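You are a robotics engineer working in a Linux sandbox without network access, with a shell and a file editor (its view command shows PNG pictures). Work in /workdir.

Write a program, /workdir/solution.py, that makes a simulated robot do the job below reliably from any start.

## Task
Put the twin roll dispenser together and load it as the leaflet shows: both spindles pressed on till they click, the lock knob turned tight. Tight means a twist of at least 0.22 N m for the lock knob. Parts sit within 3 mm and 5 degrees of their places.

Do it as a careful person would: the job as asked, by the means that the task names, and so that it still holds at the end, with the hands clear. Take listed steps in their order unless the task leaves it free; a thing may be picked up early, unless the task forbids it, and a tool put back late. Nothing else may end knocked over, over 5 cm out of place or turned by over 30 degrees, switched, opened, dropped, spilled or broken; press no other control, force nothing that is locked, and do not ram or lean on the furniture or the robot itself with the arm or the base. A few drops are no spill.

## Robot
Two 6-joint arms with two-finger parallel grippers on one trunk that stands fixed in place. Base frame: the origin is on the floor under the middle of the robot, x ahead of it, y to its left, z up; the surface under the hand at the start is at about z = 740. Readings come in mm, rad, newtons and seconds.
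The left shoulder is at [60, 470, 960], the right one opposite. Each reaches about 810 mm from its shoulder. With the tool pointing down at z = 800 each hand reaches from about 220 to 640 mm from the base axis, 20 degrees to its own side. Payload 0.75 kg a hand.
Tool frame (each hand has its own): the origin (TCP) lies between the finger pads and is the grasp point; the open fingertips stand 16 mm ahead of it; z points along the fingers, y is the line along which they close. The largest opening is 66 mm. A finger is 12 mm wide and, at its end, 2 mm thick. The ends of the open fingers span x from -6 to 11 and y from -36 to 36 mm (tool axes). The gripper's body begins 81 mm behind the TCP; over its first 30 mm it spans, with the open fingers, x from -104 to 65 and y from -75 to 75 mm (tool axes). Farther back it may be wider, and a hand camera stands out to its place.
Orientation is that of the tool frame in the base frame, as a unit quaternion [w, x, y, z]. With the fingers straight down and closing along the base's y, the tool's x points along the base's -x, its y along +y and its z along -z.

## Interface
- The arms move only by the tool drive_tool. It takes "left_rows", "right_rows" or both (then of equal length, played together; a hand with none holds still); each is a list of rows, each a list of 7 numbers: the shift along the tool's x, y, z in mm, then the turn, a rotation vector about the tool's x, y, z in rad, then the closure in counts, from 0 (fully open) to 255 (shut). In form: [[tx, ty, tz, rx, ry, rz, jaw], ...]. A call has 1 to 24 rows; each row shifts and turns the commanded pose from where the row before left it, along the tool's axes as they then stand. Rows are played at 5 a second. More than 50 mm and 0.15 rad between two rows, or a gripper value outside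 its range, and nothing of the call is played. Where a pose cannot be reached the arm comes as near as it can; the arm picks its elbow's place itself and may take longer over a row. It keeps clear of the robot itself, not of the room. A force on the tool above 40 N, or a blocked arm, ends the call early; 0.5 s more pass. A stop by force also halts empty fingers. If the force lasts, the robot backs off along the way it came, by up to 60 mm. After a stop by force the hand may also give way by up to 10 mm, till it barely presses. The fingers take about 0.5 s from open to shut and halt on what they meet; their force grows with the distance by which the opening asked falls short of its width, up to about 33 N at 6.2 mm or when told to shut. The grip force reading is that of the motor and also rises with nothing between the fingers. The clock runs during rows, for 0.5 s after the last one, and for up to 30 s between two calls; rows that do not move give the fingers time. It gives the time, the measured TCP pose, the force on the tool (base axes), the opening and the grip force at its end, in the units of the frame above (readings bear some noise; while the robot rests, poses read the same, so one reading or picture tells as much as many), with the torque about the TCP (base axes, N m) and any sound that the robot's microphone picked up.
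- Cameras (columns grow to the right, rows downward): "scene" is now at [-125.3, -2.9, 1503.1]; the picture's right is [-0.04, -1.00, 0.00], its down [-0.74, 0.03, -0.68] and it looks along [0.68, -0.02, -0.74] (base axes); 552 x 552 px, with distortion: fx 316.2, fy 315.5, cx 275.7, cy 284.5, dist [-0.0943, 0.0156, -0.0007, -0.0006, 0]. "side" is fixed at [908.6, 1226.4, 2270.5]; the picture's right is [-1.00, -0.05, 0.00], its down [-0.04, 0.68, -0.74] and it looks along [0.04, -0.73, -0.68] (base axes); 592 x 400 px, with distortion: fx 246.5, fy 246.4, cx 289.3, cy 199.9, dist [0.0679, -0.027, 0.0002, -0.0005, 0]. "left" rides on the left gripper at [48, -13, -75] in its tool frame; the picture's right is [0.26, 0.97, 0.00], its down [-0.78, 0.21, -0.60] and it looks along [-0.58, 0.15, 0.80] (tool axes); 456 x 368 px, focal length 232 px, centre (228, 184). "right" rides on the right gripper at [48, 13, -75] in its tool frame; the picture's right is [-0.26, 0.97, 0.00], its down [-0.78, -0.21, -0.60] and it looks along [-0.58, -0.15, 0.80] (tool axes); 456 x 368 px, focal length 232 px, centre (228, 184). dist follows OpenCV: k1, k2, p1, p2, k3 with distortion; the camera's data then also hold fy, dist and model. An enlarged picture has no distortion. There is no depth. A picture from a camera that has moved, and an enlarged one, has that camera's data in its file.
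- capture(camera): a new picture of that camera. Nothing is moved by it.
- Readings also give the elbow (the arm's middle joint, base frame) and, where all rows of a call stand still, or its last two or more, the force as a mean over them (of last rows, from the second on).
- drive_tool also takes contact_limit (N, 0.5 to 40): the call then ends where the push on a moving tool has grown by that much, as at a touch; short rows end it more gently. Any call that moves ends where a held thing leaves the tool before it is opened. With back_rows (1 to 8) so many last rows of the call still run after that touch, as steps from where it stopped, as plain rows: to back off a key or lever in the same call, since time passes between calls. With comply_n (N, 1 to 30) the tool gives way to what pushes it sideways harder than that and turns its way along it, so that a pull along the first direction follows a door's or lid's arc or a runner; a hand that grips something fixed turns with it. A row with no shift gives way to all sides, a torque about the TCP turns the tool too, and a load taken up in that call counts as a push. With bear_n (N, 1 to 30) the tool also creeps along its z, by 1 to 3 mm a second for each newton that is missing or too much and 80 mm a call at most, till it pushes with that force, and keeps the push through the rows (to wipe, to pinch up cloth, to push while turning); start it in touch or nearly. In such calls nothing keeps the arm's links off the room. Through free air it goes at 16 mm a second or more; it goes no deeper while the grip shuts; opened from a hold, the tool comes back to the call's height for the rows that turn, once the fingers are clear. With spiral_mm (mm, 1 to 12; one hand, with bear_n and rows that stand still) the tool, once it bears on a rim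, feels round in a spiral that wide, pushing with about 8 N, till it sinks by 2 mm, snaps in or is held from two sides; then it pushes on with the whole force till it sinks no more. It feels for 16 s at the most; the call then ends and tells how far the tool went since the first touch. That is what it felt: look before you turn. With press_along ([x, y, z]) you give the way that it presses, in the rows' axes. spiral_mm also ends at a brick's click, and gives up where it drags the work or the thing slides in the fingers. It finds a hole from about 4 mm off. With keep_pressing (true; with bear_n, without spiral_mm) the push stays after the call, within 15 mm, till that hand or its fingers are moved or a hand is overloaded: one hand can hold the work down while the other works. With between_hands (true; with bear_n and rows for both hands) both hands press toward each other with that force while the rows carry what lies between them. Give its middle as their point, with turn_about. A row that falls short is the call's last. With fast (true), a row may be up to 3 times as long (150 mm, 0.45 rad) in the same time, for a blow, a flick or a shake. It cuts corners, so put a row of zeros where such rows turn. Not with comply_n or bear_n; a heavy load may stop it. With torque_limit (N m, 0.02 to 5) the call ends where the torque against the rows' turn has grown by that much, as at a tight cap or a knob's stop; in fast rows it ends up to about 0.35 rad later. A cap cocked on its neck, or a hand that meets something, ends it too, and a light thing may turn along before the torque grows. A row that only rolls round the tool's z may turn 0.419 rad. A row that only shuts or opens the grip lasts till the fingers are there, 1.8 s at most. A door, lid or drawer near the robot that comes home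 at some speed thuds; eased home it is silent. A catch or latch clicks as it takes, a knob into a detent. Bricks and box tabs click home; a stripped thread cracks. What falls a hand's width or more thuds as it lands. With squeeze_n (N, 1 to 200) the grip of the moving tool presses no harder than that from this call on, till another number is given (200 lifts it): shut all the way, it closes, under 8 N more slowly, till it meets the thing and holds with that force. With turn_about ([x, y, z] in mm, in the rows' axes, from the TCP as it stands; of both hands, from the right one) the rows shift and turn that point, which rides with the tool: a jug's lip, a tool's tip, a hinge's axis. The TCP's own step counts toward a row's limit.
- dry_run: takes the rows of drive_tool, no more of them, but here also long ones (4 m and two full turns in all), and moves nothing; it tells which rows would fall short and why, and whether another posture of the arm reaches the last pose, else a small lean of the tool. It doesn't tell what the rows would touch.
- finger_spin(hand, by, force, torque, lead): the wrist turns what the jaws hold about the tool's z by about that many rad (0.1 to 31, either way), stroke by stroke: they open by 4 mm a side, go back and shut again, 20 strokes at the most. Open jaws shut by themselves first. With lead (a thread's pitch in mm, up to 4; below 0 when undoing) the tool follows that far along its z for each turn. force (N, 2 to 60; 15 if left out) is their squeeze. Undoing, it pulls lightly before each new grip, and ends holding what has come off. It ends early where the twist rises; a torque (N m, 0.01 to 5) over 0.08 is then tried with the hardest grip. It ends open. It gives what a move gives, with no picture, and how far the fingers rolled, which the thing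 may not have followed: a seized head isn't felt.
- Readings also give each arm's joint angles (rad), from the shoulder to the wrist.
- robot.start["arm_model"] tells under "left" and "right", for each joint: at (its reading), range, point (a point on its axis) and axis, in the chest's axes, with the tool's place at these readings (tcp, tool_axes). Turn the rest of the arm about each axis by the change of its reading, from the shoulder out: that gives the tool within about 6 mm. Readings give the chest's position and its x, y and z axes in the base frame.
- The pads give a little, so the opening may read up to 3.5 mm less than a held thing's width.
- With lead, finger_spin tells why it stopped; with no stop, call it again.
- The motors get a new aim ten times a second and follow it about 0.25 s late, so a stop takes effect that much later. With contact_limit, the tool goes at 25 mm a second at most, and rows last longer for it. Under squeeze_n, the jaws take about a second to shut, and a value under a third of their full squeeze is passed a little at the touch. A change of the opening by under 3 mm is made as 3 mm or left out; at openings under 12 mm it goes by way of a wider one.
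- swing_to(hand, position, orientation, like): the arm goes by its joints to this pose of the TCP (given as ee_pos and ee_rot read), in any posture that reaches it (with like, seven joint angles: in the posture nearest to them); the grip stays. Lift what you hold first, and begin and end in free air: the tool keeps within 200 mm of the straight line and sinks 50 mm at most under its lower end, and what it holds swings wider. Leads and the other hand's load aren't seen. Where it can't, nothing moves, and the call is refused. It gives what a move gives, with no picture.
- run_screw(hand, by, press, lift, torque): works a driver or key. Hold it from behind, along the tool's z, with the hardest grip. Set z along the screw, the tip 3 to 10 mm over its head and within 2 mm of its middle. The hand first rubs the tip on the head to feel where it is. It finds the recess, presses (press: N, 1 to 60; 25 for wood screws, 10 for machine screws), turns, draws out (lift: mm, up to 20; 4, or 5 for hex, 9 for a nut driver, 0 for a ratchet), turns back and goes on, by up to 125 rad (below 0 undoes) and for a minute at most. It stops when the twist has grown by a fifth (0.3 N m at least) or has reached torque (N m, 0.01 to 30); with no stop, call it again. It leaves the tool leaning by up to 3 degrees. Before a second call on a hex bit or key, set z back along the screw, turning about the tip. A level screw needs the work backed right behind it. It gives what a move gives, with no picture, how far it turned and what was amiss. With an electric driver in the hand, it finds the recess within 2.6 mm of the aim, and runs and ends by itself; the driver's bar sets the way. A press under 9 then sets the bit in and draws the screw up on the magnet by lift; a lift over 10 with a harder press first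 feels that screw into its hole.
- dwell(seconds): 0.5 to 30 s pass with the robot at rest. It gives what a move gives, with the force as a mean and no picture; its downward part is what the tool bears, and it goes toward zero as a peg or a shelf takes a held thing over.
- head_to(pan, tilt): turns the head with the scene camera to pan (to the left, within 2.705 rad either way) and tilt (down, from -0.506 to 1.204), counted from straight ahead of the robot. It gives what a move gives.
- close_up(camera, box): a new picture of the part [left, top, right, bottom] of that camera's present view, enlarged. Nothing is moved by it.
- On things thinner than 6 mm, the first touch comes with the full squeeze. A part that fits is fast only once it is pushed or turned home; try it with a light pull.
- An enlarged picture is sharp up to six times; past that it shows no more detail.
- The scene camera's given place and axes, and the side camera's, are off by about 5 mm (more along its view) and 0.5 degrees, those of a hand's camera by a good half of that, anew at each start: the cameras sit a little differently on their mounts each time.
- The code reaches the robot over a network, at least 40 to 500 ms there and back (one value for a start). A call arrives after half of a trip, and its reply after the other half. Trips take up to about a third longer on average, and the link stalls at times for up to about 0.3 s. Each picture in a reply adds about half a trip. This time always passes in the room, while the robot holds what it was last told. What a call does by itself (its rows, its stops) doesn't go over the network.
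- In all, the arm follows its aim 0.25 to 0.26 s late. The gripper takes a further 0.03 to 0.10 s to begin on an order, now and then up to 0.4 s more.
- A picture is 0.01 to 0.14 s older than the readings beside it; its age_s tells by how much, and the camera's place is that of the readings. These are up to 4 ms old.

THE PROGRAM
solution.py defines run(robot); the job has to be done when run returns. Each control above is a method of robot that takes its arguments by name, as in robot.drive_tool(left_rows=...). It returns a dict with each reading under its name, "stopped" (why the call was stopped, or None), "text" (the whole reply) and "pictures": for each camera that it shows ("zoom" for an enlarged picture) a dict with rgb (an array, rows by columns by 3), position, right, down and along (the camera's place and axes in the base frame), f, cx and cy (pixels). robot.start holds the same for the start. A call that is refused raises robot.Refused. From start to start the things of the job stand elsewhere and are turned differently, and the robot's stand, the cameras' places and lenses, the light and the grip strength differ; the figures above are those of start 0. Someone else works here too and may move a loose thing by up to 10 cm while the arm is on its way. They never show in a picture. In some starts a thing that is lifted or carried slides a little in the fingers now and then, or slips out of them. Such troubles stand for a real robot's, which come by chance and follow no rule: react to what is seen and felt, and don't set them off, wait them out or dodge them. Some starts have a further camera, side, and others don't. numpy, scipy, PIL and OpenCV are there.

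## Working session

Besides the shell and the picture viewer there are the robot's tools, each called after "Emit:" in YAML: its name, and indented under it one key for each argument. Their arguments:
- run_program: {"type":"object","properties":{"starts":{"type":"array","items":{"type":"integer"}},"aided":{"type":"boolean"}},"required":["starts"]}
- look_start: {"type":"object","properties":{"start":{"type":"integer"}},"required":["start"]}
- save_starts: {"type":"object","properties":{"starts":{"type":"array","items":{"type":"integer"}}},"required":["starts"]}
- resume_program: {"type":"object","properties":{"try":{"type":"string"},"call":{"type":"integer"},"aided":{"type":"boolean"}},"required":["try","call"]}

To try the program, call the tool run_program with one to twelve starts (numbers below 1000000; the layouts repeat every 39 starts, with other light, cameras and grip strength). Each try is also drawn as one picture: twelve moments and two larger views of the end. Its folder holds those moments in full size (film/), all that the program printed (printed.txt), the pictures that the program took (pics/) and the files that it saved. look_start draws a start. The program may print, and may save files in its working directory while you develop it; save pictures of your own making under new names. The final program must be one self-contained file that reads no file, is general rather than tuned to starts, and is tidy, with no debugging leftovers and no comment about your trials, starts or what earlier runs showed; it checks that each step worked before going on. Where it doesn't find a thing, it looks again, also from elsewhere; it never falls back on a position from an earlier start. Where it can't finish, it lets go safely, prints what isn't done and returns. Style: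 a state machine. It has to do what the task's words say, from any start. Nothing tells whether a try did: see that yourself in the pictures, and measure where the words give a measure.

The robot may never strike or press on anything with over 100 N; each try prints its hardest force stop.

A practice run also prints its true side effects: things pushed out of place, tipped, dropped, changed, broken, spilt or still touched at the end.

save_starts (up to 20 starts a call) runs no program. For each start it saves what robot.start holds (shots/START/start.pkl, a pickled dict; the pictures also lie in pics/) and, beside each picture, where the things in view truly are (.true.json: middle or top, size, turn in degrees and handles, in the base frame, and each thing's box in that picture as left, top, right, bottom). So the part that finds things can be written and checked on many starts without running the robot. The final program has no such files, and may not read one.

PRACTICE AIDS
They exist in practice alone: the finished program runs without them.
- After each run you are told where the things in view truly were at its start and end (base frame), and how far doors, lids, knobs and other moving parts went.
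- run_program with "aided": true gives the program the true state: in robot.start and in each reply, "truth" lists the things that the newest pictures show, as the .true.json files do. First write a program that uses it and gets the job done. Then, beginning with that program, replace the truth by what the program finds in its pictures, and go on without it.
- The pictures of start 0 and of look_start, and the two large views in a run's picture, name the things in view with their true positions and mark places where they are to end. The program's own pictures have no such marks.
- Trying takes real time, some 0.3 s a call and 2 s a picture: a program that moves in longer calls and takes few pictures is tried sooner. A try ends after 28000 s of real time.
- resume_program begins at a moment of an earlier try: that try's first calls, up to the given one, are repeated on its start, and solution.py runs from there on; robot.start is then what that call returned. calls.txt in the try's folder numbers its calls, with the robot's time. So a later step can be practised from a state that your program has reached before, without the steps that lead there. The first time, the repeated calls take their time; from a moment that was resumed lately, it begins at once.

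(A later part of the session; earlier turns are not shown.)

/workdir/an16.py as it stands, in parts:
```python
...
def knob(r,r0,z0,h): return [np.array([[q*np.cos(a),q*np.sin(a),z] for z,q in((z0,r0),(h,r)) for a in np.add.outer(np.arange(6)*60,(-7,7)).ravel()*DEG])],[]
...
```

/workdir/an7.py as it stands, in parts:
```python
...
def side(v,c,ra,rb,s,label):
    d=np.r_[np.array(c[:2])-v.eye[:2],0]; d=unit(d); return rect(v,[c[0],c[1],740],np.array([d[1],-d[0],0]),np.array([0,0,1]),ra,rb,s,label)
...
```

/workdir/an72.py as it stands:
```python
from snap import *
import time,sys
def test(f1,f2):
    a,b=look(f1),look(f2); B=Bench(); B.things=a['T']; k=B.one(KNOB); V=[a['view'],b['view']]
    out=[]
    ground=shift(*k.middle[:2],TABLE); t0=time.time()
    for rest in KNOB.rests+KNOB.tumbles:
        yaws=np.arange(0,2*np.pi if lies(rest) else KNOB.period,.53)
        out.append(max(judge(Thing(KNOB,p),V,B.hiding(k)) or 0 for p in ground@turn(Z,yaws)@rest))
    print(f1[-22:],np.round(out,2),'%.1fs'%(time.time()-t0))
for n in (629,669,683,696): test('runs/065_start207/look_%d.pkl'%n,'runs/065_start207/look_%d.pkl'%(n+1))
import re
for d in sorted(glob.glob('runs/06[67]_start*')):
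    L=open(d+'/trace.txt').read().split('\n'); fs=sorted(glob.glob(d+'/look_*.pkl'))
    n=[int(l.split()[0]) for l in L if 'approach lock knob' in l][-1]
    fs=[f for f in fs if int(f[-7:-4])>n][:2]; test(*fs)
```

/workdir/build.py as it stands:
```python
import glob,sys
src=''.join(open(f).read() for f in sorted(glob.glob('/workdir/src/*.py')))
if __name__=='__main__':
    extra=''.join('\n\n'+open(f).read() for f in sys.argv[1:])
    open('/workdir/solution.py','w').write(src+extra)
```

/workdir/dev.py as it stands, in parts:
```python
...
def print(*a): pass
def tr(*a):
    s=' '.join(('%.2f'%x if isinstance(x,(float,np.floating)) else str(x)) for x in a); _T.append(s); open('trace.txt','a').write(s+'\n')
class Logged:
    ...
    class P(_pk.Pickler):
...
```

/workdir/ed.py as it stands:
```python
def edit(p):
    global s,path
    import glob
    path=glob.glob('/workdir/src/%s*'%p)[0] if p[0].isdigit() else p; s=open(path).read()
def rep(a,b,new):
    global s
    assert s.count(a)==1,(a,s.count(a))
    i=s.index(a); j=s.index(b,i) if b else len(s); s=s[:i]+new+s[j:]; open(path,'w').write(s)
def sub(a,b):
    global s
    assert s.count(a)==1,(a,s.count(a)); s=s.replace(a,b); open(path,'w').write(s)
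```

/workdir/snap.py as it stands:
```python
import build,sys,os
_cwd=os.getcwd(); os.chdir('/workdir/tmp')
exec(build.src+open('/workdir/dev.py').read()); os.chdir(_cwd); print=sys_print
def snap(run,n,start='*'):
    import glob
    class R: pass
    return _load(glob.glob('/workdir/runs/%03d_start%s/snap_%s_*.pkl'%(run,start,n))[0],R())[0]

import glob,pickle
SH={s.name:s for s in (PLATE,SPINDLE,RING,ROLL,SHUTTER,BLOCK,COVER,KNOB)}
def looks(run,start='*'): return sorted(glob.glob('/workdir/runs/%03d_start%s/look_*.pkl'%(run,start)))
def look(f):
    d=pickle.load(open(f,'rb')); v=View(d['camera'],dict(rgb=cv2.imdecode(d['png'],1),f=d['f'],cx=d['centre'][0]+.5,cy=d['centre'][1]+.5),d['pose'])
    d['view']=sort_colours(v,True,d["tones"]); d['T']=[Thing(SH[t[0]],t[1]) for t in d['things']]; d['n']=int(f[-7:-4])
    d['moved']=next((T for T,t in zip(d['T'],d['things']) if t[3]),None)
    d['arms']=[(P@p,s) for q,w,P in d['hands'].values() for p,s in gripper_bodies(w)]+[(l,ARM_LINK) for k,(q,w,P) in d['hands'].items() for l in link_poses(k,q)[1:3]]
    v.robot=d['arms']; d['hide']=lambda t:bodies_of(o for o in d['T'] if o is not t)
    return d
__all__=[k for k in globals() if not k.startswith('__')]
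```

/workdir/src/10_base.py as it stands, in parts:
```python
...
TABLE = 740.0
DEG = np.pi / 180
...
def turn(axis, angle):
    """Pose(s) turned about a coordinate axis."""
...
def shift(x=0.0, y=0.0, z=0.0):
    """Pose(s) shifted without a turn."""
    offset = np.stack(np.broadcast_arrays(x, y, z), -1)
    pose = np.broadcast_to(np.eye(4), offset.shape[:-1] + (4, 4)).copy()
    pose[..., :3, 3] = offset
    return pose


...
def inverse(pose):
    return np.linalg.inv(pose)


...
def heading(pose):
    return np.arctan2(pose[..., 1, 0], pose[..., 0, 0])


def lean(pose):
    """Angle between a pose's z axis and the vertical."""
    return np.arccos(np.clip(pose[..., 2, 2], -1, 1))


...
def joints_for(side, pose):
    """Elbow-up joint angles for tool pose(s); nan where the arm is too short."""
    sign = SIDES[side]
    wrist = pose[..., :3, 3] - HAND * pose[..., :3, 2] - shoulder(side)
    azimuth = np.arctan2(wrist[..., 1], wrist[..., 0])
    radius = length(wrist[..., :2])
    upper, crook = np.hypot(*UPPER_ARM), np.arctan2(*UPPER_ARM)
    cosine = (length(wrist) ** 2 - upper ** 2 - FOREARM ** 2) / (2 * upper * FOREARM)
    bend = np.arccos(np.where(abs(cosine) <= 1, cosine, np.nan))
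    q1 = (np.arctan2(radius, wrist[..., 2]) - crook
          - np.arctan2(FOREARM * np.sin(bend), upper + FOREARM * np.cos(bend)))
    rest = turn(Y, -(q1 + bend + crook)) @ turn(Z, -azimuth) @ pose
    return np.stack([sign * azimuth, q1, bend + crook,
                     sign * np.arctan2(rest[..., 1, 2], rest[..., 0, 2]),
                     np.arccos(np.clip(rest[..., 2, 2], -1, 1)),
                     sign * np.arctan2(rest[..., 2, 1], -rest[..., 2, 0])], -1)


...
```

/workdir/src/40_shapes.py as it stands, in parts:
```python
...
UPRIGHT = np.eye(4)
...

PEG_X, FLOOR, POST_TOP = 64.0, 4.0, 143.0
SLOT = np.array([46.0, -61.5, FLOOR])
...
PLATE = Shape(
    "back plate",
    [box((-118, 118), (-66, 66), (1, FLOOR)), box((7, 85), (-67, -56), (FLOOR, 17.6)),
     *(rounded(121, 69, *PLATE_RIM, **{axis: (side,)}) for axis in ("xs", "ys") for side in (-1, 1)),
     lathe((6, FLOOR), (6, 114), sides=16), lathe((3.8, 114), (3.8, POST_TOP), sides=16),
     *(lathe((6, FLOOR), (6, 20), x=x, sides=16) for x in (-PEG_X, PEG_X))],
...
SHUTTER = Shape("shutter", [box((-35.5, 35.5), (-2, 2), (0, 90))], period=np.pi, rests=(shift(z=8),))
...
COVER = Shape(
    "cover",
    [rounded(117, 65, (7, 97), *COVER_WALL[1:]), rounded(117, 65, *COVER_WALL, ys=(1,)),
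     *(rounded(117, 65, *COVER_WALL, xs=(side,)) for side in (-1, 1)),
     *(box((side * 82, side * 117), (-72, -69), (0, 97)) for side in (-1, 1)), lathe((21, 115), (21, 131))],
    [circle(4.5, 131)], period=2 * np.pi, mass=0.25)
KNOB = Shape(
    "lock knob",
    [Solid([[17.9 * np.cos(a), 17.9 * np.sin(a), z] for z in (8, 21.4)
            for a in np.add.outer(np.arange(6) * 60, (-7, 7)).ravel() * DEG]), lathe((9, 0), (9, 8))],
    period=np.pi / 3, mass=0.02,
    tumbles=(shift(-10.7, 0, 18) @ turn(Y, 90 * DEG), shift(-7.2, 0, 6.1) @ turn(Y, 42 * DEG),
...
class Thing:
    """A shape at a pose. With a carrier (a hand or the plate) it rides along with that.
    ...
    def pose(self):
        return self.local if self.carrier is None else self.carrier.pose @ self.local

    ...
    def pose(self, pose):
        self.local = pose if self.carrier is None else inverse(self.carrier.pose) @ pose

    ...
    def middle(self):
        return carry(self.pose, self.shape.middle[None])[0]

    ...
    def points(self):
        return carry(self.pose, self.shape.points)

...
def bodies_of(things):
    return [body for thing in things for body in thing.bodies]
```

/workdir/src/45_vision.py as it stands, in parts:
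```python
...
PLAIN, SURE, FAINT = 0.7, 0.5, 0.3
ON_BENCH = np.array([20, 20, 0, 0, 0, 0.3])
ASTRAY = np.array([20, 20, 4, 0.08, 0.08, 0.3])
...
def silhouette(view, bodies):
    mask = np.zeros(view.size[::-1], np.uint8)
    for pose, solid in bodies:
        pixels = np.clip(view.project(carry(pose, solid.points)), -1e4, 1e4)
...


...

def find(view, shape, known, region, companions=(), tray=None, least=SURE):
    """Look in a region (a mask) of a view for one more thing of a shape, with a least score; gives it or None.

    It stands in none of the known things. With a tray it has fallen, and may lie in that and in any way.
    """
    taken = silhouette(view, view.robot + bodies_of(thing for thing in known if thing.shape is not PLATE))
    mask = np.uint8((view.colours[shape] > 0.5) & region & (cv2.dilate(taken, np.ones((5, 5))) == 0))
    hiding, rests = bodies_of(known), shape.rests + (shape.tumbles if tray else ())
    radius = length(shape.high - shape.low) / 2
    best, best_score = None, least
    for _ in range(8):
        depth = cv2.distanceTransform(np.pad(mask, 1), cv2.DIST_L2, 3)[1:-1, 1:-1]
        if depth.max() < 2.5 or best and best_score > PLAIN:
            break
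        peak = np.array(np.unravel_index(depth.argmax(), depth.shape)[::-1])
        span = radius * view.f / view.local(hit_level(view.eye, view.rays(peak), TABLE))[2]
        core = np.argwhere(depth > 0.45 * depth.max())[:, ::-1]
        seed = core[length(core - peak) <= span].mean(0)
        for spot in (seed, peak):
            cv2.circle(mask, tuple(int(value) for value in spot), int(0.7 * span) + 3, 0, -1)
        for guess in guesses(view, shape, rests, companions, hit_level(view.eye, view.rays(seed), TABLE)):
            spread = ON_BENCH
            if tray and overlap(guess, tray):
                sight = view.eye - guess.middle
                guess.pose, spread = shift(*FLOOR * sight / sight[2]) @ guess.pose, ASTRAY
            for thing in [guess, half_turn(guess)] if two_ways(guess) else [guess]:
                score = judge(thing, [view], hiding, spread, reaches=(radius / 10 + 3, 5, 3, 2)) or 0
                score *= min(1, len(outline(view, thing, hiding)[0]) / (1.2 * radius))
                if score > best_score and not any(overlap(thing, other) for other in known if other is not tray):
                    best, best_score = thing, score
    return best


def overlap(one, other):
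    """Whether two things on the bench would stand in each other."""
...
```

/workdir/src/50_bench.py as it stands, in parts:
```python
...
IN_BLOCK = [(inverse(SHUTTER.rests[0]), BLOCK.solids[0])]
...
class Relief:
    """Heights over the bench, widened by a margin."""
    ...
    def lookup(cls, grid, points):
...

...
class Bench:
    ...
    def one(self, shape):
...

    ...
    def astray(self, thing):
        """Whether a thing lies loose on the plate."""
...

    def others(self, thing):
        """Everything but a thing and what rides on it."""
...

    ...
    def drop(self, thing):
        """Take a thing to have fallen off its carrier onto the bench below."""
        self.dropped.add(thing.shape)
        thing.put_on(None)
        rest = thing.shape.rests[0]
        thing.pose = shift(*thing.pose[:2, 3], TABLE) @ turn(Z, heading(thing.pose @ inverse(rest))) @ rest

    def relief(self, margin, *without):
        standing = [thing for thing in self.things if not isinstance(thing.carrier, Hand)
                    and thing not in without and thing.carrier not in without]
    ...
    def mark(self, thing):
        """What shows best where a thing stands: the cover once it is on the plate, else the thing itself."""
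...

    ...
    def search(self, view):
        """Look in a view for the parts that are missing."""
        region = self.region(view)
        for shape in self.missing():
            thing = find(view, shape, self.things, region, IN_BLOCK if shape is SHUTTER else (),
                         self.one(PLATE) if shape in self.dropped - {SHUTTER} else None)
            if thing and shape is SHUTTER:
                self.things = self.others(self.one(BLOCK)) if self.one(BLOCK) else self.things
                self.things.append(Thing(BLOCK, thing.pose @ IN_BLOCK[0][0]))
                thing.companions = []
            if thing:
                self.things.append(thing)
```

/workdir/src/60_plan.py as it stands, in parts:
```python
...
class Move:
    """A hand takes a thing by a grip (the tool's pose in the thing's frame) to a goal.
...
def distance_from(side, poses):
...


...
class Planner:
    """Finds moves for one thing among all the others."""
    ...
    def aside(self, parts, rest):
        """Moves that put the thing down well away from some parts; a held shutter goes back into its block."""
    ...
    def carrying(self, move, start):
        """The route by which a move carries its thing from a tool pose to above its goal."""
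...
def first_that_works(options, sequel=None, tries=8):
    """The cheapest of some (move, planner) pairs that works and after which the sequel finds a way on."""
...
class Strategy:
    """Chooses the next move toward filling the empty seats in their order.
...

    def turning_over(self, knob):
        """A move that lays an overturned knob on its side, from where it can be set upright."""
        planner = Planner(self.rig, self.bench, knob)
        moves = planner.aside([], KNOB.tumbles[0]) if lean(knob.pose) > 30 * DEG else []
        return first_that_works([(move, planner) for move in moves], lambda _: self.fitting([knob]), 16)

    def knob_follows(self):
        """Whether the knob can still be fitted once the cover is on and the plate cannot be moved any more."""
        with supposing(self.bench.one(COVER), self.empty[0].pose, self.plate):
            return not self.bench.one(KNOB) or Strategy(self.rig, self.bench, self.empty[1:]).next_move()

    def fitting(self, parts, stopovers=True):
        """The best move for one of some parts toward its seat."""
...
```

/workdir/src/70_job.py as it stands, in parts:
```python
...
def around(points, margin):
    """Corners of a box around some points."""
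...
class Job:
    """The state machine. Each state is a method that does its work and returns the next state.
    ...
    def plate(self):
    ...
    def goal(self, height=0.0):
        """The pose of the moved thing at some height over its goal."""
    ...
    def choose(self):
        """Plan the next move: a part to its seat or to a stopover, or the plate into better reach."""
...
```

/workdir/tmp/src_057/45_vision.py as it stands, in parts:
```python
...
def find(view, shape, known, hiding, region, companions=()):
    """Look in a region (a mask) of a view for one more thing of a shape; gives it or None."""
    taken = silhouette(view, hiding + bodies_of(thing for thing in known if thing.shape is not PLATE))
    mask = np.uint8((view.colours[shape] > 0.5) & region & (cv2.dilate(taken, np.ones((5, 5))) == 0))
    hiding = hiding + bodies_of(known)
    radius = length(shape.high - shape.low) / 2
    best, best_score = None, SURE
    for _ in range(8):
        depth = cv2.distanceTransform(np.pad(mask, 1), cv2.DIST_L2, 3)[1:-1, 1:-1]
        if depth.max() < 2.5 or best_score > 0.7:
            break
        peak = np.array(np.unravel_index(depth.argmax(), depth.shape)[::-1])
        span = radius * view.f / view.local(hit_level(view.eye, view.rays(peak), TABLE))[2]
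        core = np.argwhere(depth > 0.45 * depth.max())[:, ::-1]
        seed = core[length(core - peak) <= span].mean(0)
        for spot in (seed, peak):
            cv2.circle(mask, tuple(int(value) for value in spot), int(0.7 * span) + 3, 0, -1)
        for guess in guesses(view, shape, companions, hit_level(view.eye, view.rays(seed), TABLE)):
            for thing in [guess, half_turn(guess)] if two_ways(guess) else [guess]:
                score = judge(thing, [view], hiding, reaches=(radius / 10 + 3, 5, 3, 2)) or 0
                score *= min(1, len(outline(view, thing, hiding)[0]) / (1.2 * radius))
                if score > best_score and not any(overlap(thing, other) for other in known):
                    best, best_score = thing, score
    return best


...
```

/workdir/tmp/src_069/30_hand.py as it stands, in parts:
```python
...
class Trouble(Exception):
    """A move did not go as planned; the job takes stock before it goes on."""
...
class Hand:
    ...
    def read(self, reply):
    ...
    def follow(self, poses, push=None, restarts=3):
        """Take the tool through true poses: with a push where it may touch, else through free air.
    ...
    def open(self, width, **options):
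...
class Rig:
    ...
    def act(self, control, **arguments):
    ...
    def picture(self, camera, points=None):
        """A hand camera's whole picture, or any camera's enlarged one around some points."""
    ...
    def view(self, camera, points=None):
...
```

```bash
cd /workdir && sed -i "s/    n=\[int(l.split()\[0\]) for l in L if 'approach lock knob' in l\]\[-1\]/    n=([9999]+[int(l.split()[0]) for l in L if 'approach lock knob' in l])[-1]\n    if n==9999: continue/" an72.py && (python3 an72.py | tail -19 > tmp/o72.txt &) ; cat > an73.py <<'EOF'
from snap import *
import time,sys
rng=np.random.default_rng(int(sys.argv[1]))
for d in sorted(glob.glob('runs/067_start*'))[int(sys.argv[1])::2]:
    L=open(d+'/trace.txt').read().split('\n')
    n=[int(l.split()[0]) for l in L if 'approach lock knob' in l][-1]
    for way,rest in enumerate(KNOB.tumbles):
        J=snap(67,n,d.split('start')[1]); k=J.bench.one(KNOB)
        if len(J.empty)!=1: continue
        for _ in range(50):
            p=shift(*k.pose[:2,3]+rng.uniform(-50,50,2),TABLE)@turn(Z,rng.uniform(0,6.3))@rest
            if Relief.lookup(J.bench.top,p[:3,3]) and not any(overlap(Thing(KNOB,p),o) for o in J.bench.others(k)): break
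        k.pose=p; out=[]; t0=time.time(); J.move=None
        for i in range(5):
            try: J.choose()
            except Trouble as e: out.append('FAIL'); break
            m=J.move; t=m.thing
            out.append('%s %s %s lean %d->%d c%.1f'%(t.shape.name[-4:],m.hand.side[0],'SEAT' if m.seat else '%s tilt %d'%(m.goal[:2,3].round(),lean(m.goal)/DEG+.5),180-lean(t.pose@m.grip)/DEG,180-lean(J.goal()@m.grip)/DEG,m.cost))
            if m.seat: break
            t.pose=J.goal()
        print(d[-3:],way,p[:2,3].round(),'%.0fs'%(time.time()-t0),' | '.join(out),flush=True)
EOF
export OMP_NUM_THREADS=1 OPENBLAS_NUM_THREADS=1; python3 an73.py 0; cat tmp/o72.txt
```

```text
220 0 [ 279. -511.] 1s knob r [ 450. -420.] tilt 0 lean 40->50 c5.1 | knob r SEAT lean 0->0 c0.2
220 1 [ 293. -460.] 1s knob r [ 405. -570.] tilt 0 lean 15->40 c5.1 | knob r SEAT lean 0->0 c0.2
220 2 [ 319. -453.] 0s FAIL
227 0 [459. 580.] 0s knob l [450. 450.] tilt 0 lean 42->50 c5.1 | knob l SEAT lean 0->0 c0.0
227 1 [395. 607.] 0s knob l SEAT lean 40->2 c0.3
227 2 [384. 633.] 1s knob l [450. 439.] tilt 90 lean 39->50 c4.5 | knob l [480. 480.] tilt 0 lean 42->50 c5.1 | knob l SEAT lean 0->0 c0.0
232 0 [ 405. -370.] 0s knob r [ 435. -585.] tilt 0 lean 40->50 c4.9 | knob r SEAT lean 0->0 c0.0
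232 1 [ 456. -334.] 0s knob r SEAT lean 42->2 c1.1
232 2 [ 423. -369.] 1s knob r [ 455. -576.] tilt 90 lean 39->50 c1.9 | knob r [ 480. -465.] tilt 0 lean 42->50 c5.1 | knob r SEAT lean 0->0 c0.0
235 0 [505. 488.] 0s knob l [465. 420.] tilt 0 lean 42->50 c5.1 | knob l SEAT lean 0->0 c0.0
235 1 [471. 537.] 0s knob l SEAT lean 40->2 c0.6
235 2 [465. 503.] 1s knob l [470. 516.] tilt 90 lean 39->50 c2.2 | knob l [465. 420.] tilt 0 lean 42->50 c5.1 | knob l SEAT lean 0->0 c0.0
237 0 [ 398. -337.] 0s knob r [ 480. -495.] tilt 0 lean 40->50 c5.8 | knob r SEAT lean 0->0 c0.6
237 1 [ 424. -336.] 1s knob r [ 525. -435.] tilt 0 lean 0->42 c5.0 | knob r SEAT lean 0->0 c0.6
237 2 [ 339. -281.] 1s knob r [ 485. -531.] tilt 90 lean 39->50 c2.3 | knob r [ 480. -495.] tilt 0 lean 42->50 c5.7 | knob r SEAT lean 0->0 c0.6
239 0 [ 288. -386.] 0s knob r [ 435. -525.] tilt 0 lean 42->50 c4.9 | knob r SEAT lean 0->0 c0.0
239 1 [ 315. -457.] 0s knob r [ 405. -390.] tilt 0 lean 15->40 c4.5 | knob r SEAT lean 0->0 c0.0
239 2 [ 354. -447.] 1s knob r [ 405. -476.] tilt 90 lean 39->50 c2.0 | knob r [ 435. -525.] tilt 0 lean 42->50 c5.0 | knob r SEAT lean 0->0 c0.0
```

```bash
cd /workdir && cat tmp/o72.txt; cat > e.py <<'EOF'
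from ed import *
edit('40')
sub("PEG_X, FLOOR, POST_TOP = 64.0, 4.0, 143.0","PEG_X, FLOOR, ROOF, POST_TOP = 64.0, 4.0, 119.0, 143.0")
edit('45')
rep('''def find(view, shape, known''','''    radius = length''','''def find(view, shape, known, region, companions=(), tray=None, least=SURE):
    """Look in a region (a mask) of a view for one more thing of a shape, with a least score; gives it or None.

    It stands in none of the known things. With a tray (the plate, or the cover on it) the thing
    has fallen, and may lie on that and in any way.
    """
    hiding, rests = bodies_of(known), shape.rests + (shape.tumbles if tray else ())
    level = ROOF if tray and tray.shape is COVER else FLOOR
    if tray:
        known = [thing for thing in known if thing is not tray and thing.shape is not PLATE
                 and thing.points[:, 2].max() > TABLE + level]
    taken = silhouette(view, view.robot + bodies_of(thing for thing in known if thing.shape is not PLATE))
    mask = np.uint8((view.colours[shape] > 0.5) & region & (cv2.dilate(taken, np.ones((5, 5))) == 0))
''')
sub('''            spread = ON_BENCH
            if tray and overlap(guess, tray):
                sight = view.eye - guess.middle
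                guess.pose, spread = shift(*FLOOR * sight / sight[2]) @ guess.pose, ASTRAY
''','''            sight, spread = view.eye - guess.middle, ON_BENCH
            raised = Thing(shape, shift(*level * sight / sight[2]) @ guess.pose)
            if tray and overlap(raised, tray):
                guess, spread = raised, ASTRAY
''')
sub("for other in known if other is not tray):","for other in known):")
edit('50')
sub('''            thing = find(view, shape, self.things, region, IN_BLOCK if shape is SHUTTER else (),
                         self.one(PLATE) if shape in self.dropped - {SHUTTER} else None)
''','''            tray = self.one(PLATE) and self.mark(self.one(PLATE)) if shape in self.dropped - {SHUTTER} else None
            thing = find(view, shape, self.things, region, IN_BLOCK if shape is SHUTTER else (), tray)
''')
sub('''        """Take a thing to have fallen off its carrier onto the bench below."""''','''        """Take a thing to have fallen off its carrier onto the bench below; over the plate it has to be found anew."""''')
sub('''heading(thing.pose @ inverse(rest))) @ rest
''','''heading(thing.pose @ inverse(rest))) @ rest
        if self.astray(thing):
            self.things.remove(thing)
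''')
edit('60')
rep('''    def turning_over(self, knob):''','''    def knob_follows''','''    def turning_over(self, knob, far=True):
        """A move that lays an overturned knob on its side, from where it can be set upright, or leads to such a move."""
        if lean(knob.pose) < 30 * DEG:
            return None
        planner = Planner(self.rig, self.bench, knob)
        on_side, on_top = ([(move, planner) for move in planner.aside([], rest)] for rest in KNOB.tumbles[::2])
        return (first_that_works(on_side, lambda _: self.fitting([knob]), 16)
                or far and first_that_works(on_top, lambda _: self.turning_over(knob, False)))

''')
EOF
python3 e.py && python3 build.py dev.py && export OMP_NUM_THREADS=1 OPENBLAS_NUM_THREADS=1 && (python3 an73.py 1 > tmp/o73.txt & python3 an73.py 0 | grep " 2 \["; wait; cat tmp/o73.txt)
```

```text
_start218/look_500.pkl [0.76 0.56 0.72 0.46] 1.5s
_start221/look_533.pkl [0.84 0.52 0.72 0.48] 1.5s
_start222/look_558.pkl [0.84 0.62 0.67 0.44] 1.5s
_start223/look_601.pkl [0.8  0.55 0.64 0.35] 1.6s
_start224/look_491.pkl [0.76 0.61 0.62 0.47] 1.5s
_start225/look_576.pkl [0.78 0.57 0.65 0.37] 1.5s
_start233/look_436.pkl [0.76 0.61 0.69 0.45] 1.5s
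_start220/look_578.pkl [0.78 0.55 0.66 0.41] 1.3s
_start226/look_521.pkl [0.8  0.55 0.63 0.48] 1.5s
_start227/look_584.pkl [0.73 0.48 0.58 0.39] 1.4s
_start228/look_516.pkl [0.83 0.59 0.63 0.55] 1.5s
_start232/look_507.pkl [0.79 0.53 0.65 0.41] 1.5s
_start234/look_543.pkl [0.67 0.49 0.56 0.39] 1.4s
_start235/look_504.pkl [0.83 0.52 0.63 0.48] 1.4s
_start236/look_513.pkl [0.82 0.55 0.63 0.5 ] 1.4s
_start237/look_602.pkl [0.85 0.68 0.72 0.66] 1.5s
_start238/look_503.pkl [0.79 0.57 0.63 0.5 ] 1.5s
_start239/look_462.pkl [0.86 0.52 0.71 0.43] 1.4s
_start240/look_575.pkl [0.89 0.65 0.82 0.71] 1.4s
220 2 [ 319. -453.] 3s knob r [ 390. -570.] tilt 180 lean 19->19 c1.2 | knob r [ 455. -384.] tilt 90 lean 39->50 c1.9 | knob r [ 465. -450.] tilt 0 lean 42->50 c5.3 | knob r SEAT lean 0->0 c0.2
227 2 [384. 633.] 1s knob l [450. 439.] tilt 90 lean 39->50 c4.5 | knob l [480. 480.] tilt 0 lean 42->50 c5.1 | knob l SEAT lean 0->0 c0.0
232 2 [ 423. -369.] 1s knob r [ 455. -576.] tilt 90 lean 39->50 c1.9 | knob r [ 480. -465.] tilt 0 lean 42->50 c5.1 | knob r SEAT lean 0->0 c0.0
235 2 [465. 503.] 1s knob l [470. 516.] tilt 90 lean 39->50 c2.2 | knob l [465. 420.] tilt 0 lean 42->50 c5.1 | knob l SEAT lean 0->0 c0.0
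237 2 [ 339. -281.] 1s knob r [ 485. -531.] tilt 90 lean 39->50 c2.3 | knob r [ 480. -495.] tilt 0 lean 42->50 c5.7 | knob r SEAT lean 0->0 c0.6
239 2 [ 354. -447.] 1s knob r [ 405. -476.] tilt 90 lean 39->50 c2.0 | knob r [ 435. -525.] tilt 0 lean 42->50 c5.0 | knob r SEAT lean 0->0 c0.0
226 0 [ 286. -354.] 0s FAIL
226 1 [ 342. -412.] 0s knob r SEAT lean 42->2 c3.2
226 2 [ 324. -399.] 3s knob r [ 495. -570.] tilt 180 lean 19->19 c1.2 | knob r [ 435. -626.] tilt 90 lean 39->50 c2.5 | knob r [ 420. -600.] tilt 0 lean 42->50 c5.2 | knob r SEAT lean 0->0 c0.0
228 0 [ 340. -633.] 2s knob r [ 555. -529.] tilt 90 lean 0->0 c1.1 | knob r [ 480. -465.] tilt 0 lean 42->50 c6.8 | knob r SEAT lean 0->0 c1.6
228 1 [ 362. -639.] 0s knob r SEAT lean 42->2 c1.4
228 2 [ 347. -684.] 1s knob r [ 455. -441.] tilt 90 lean 39->50 c2.0 | knob r [ 465. -465.] tilt 0 lean 42->50 c6.9 | knob r SEAT lean 0->0 c1.6
234 0 [515. 555.] 1s knob l [575. 441.] tilt 90 lean 0->0 c1.0 | knob l [480. 495.] tilt 0 lean 42->50 c5.2 | knob l SEAT lean 0->0 c0.0
234 1 [601. 580.] 1s knob l [450. 525.] tilt 0 lean 20->22 c4.2 | knob l SEAT lean 0->0 c0.0
234 2 [526. 522.] 3s knob l [555. 375.] tilt 180 lean 0->0 c1.0 | knob l [470. 546.] tilt 90 lean 39->50 c3.2 | knob l [480. 495.] tilt 0 lean 42->50 c5.1 | knob l SEAT lean 0->0 c0.0
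236 0 [ 369. -390.] 1s knob r [ 465. -480.] tilt 0 lean 42->50 c7.0 | knob r SEAT lean 0->0 c1.2
236 1 [ 381. -345.] 0s knob r SEAT lean 42->2 c0.5
236 2 [ 314. -357.] 3s knob r [ 465. -570.] tilt 180 lean 0->0 c1.1 | knob r [ 470. -546.] tilt 90 lean 39->50 c2.2 | knob r [ 465. -480.] tilt 0 lean 42->50 c6.3 | knob r SEAT lean 0->0 c1.2
238 0 [ 565. -259.] 0s knob r [ 450. -570.] tilt 0 lean 42->50 c6.1 | knob r SEAT lean 0->0 c0.0
238 1 [ 620. -300.] 0s knob r [ 405. -510.] tilt 0 lean 15->40 c4.4 | knob r SEAT lean 0->0 c0.0
238 2 [ 616. -281.] 1s knob r [ 465. -566.] tilt 90 lean 39->50 c2.9 | knob r [ 405. -465.] tilt 0 lean 40->50 c5.1 | knob r SEAT lean 0->0 c0.0
240 0 [ 336. -302.] 0s knob r [ 465. -450.] tilt 0 lean 42->50 c5.4 | knob r SEAT lean 0->0 c0.0
240 1 [ 354. -244.] 0s knob r SEAT lean 42->2 c0.8
240 2 [ 333. -247.] 3s knob r [ 510. -555.] tilt 180 lean 19->19 c1.4 | knob r [ 470. -456.] tilt 90 lean 39->50 c2.6 | knob r [ 465. -525.] tilt 0 lean 42->50 c5.2 | knob r SEAT lean 0->0 c0.0
```

```bash
cd /workdir && cat > an74.py <<'EOF'
from snap import *
L=open('runs/067_start226/trace.txt').read().split('\n')
n=[int(l.split()[0]) for l in L if 'approach lock knob' in l][-1]
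J=snap(67,n,226); k=J.bench.one(KNOB); J.move=None
print([(t.shape.name,t.middle.round()) for t in J.bench.things if not t.carrier])
for xy in ((286,-354),(450,-470),(520,-470),(380,-470)):
  out=[]
  for yaw in range(0,360,30):
    k.pose=shift(*xy,TABLE)@turn(Z,yaw*DEG)@KNOB.tumbles[0]
    S=Strategy(J.rig,J.bench,J.empty); P=Planner(J.rig,J.bench,k)
    out.append('%d:%d%s%s'%(yaw,len(P.grips),'F' if S.fitting([k]) else '-','T' if S.turning_over(k) else '-'))
  print(xy,' '.join(out),flush=True)
EOF
python3 an74.py
```

```text
[('slotted block', array([ 285., -294.,  754.])), ('back plate', array([345., -79., 812.])), ('lock knob', array([ 291., -390.,  751.]))]
(286, -354) 0:0-- 30:0-- 60:0-- 90:5-T 120:0-- 150:0-- 180:0-- 210:0-- 240:0-- 270:11FT 300:0-- 330:0--
(450, -470) 0:15FT 30:23FT 60:29FT 90:29FT 120:27FT 150:22FT 180:16-T 210:23FT 240:29FT 270:29FT 300:27FT 330:22FT
(520, -470) 0:12-T 30:18-T 60:30FT 90:30FT 120:30FT 150:21FT 180:12-T 210:20FT 240:30FT 270:30FT 300:30FT 330:21FT
(380, -470) 0:17FT 30:22FT 60:25FT 90:25FT 120:24-T 150:19FT 180:17-T 210:22FT 240:25FT 270:25FT 300:22FT 330:19FT
```

```bash
cd /workdir && cat > hook.py <<'EOF'
_inj=[0]; _transport=Job.transport; _rng=np.random.default_rng(int(_tm.time()*1000)%100000)
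def transport(job):
    m=job.move
    if m.thing.shape is not KNOB or not m.seat or _inj[0]>=3: return _transport(job)
    _inj[0]+=1; hand=m.hand
    if _inj[0]==2:
        end=min((job.plate.pose@shift(s*75,0,ROOF+_rng.uniform(15,50)) for s in (-1,1)),key=lambda p:distance_from(hand.side,p))
        mv=Move(0,hand,m.thing,inverse(m.thing.local),shift(*end[:3,3]-(0,0,22))@turn(Z,heading(job.goal())),0); v=np.zeros(3)
    else:
        P=Planner(job.rig,job.bench,m.thing); mv=first_that_works([(x,P) for x in P.aside([],UPRIGHT)])
        mv.goal=shift(z=_rng.uniform(60,130))@mv.goal; a=_rng.uniform(0,6.3); v=_rng.uniform(5,25)*np.array([np.cos(a),np.sin(a),0])
    hand.follow(Planner(job.rig,job.bench,m.thing).carrying(mv,hand.pose)[0])
    r=np.r_[hand.pose[:3,:3].T@v,0,_rng.uniform(-.04,.04),_rng.uniform(-.1,.1)]*(1 if _inj[0]!=2 else .3)
    job.rig.act('drive_tool',**{hand.side+'_rows':[[*map(float,r*k),j] for k,j in ((-1,255),(-1,255),(1,255),(1,255),(1,0),(1,0),(0,0),(0,0))]}); hand.command=hand.read_pose; hand.jaw=0
    job.rig.picture('scene',around(np.array([m.thing.middle,m.thing.middle*(1,1,0)+(0,0,740)]),250))
    t=next((t for t in job.rig.robot.truth if 'knob' in t['name']),None)
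    tr('INJECT',_inj[0],m.thing.middle.round(),t and (t['centre'],t['tilt']))
    m.thing.mishaps-=1; job.setbacks[:]=job.setbacks[:-3]
    raise Trouble('injected drop')
Job.transport=transport
EOF
python3 build.py dev.py
```

```text
(no output)
```

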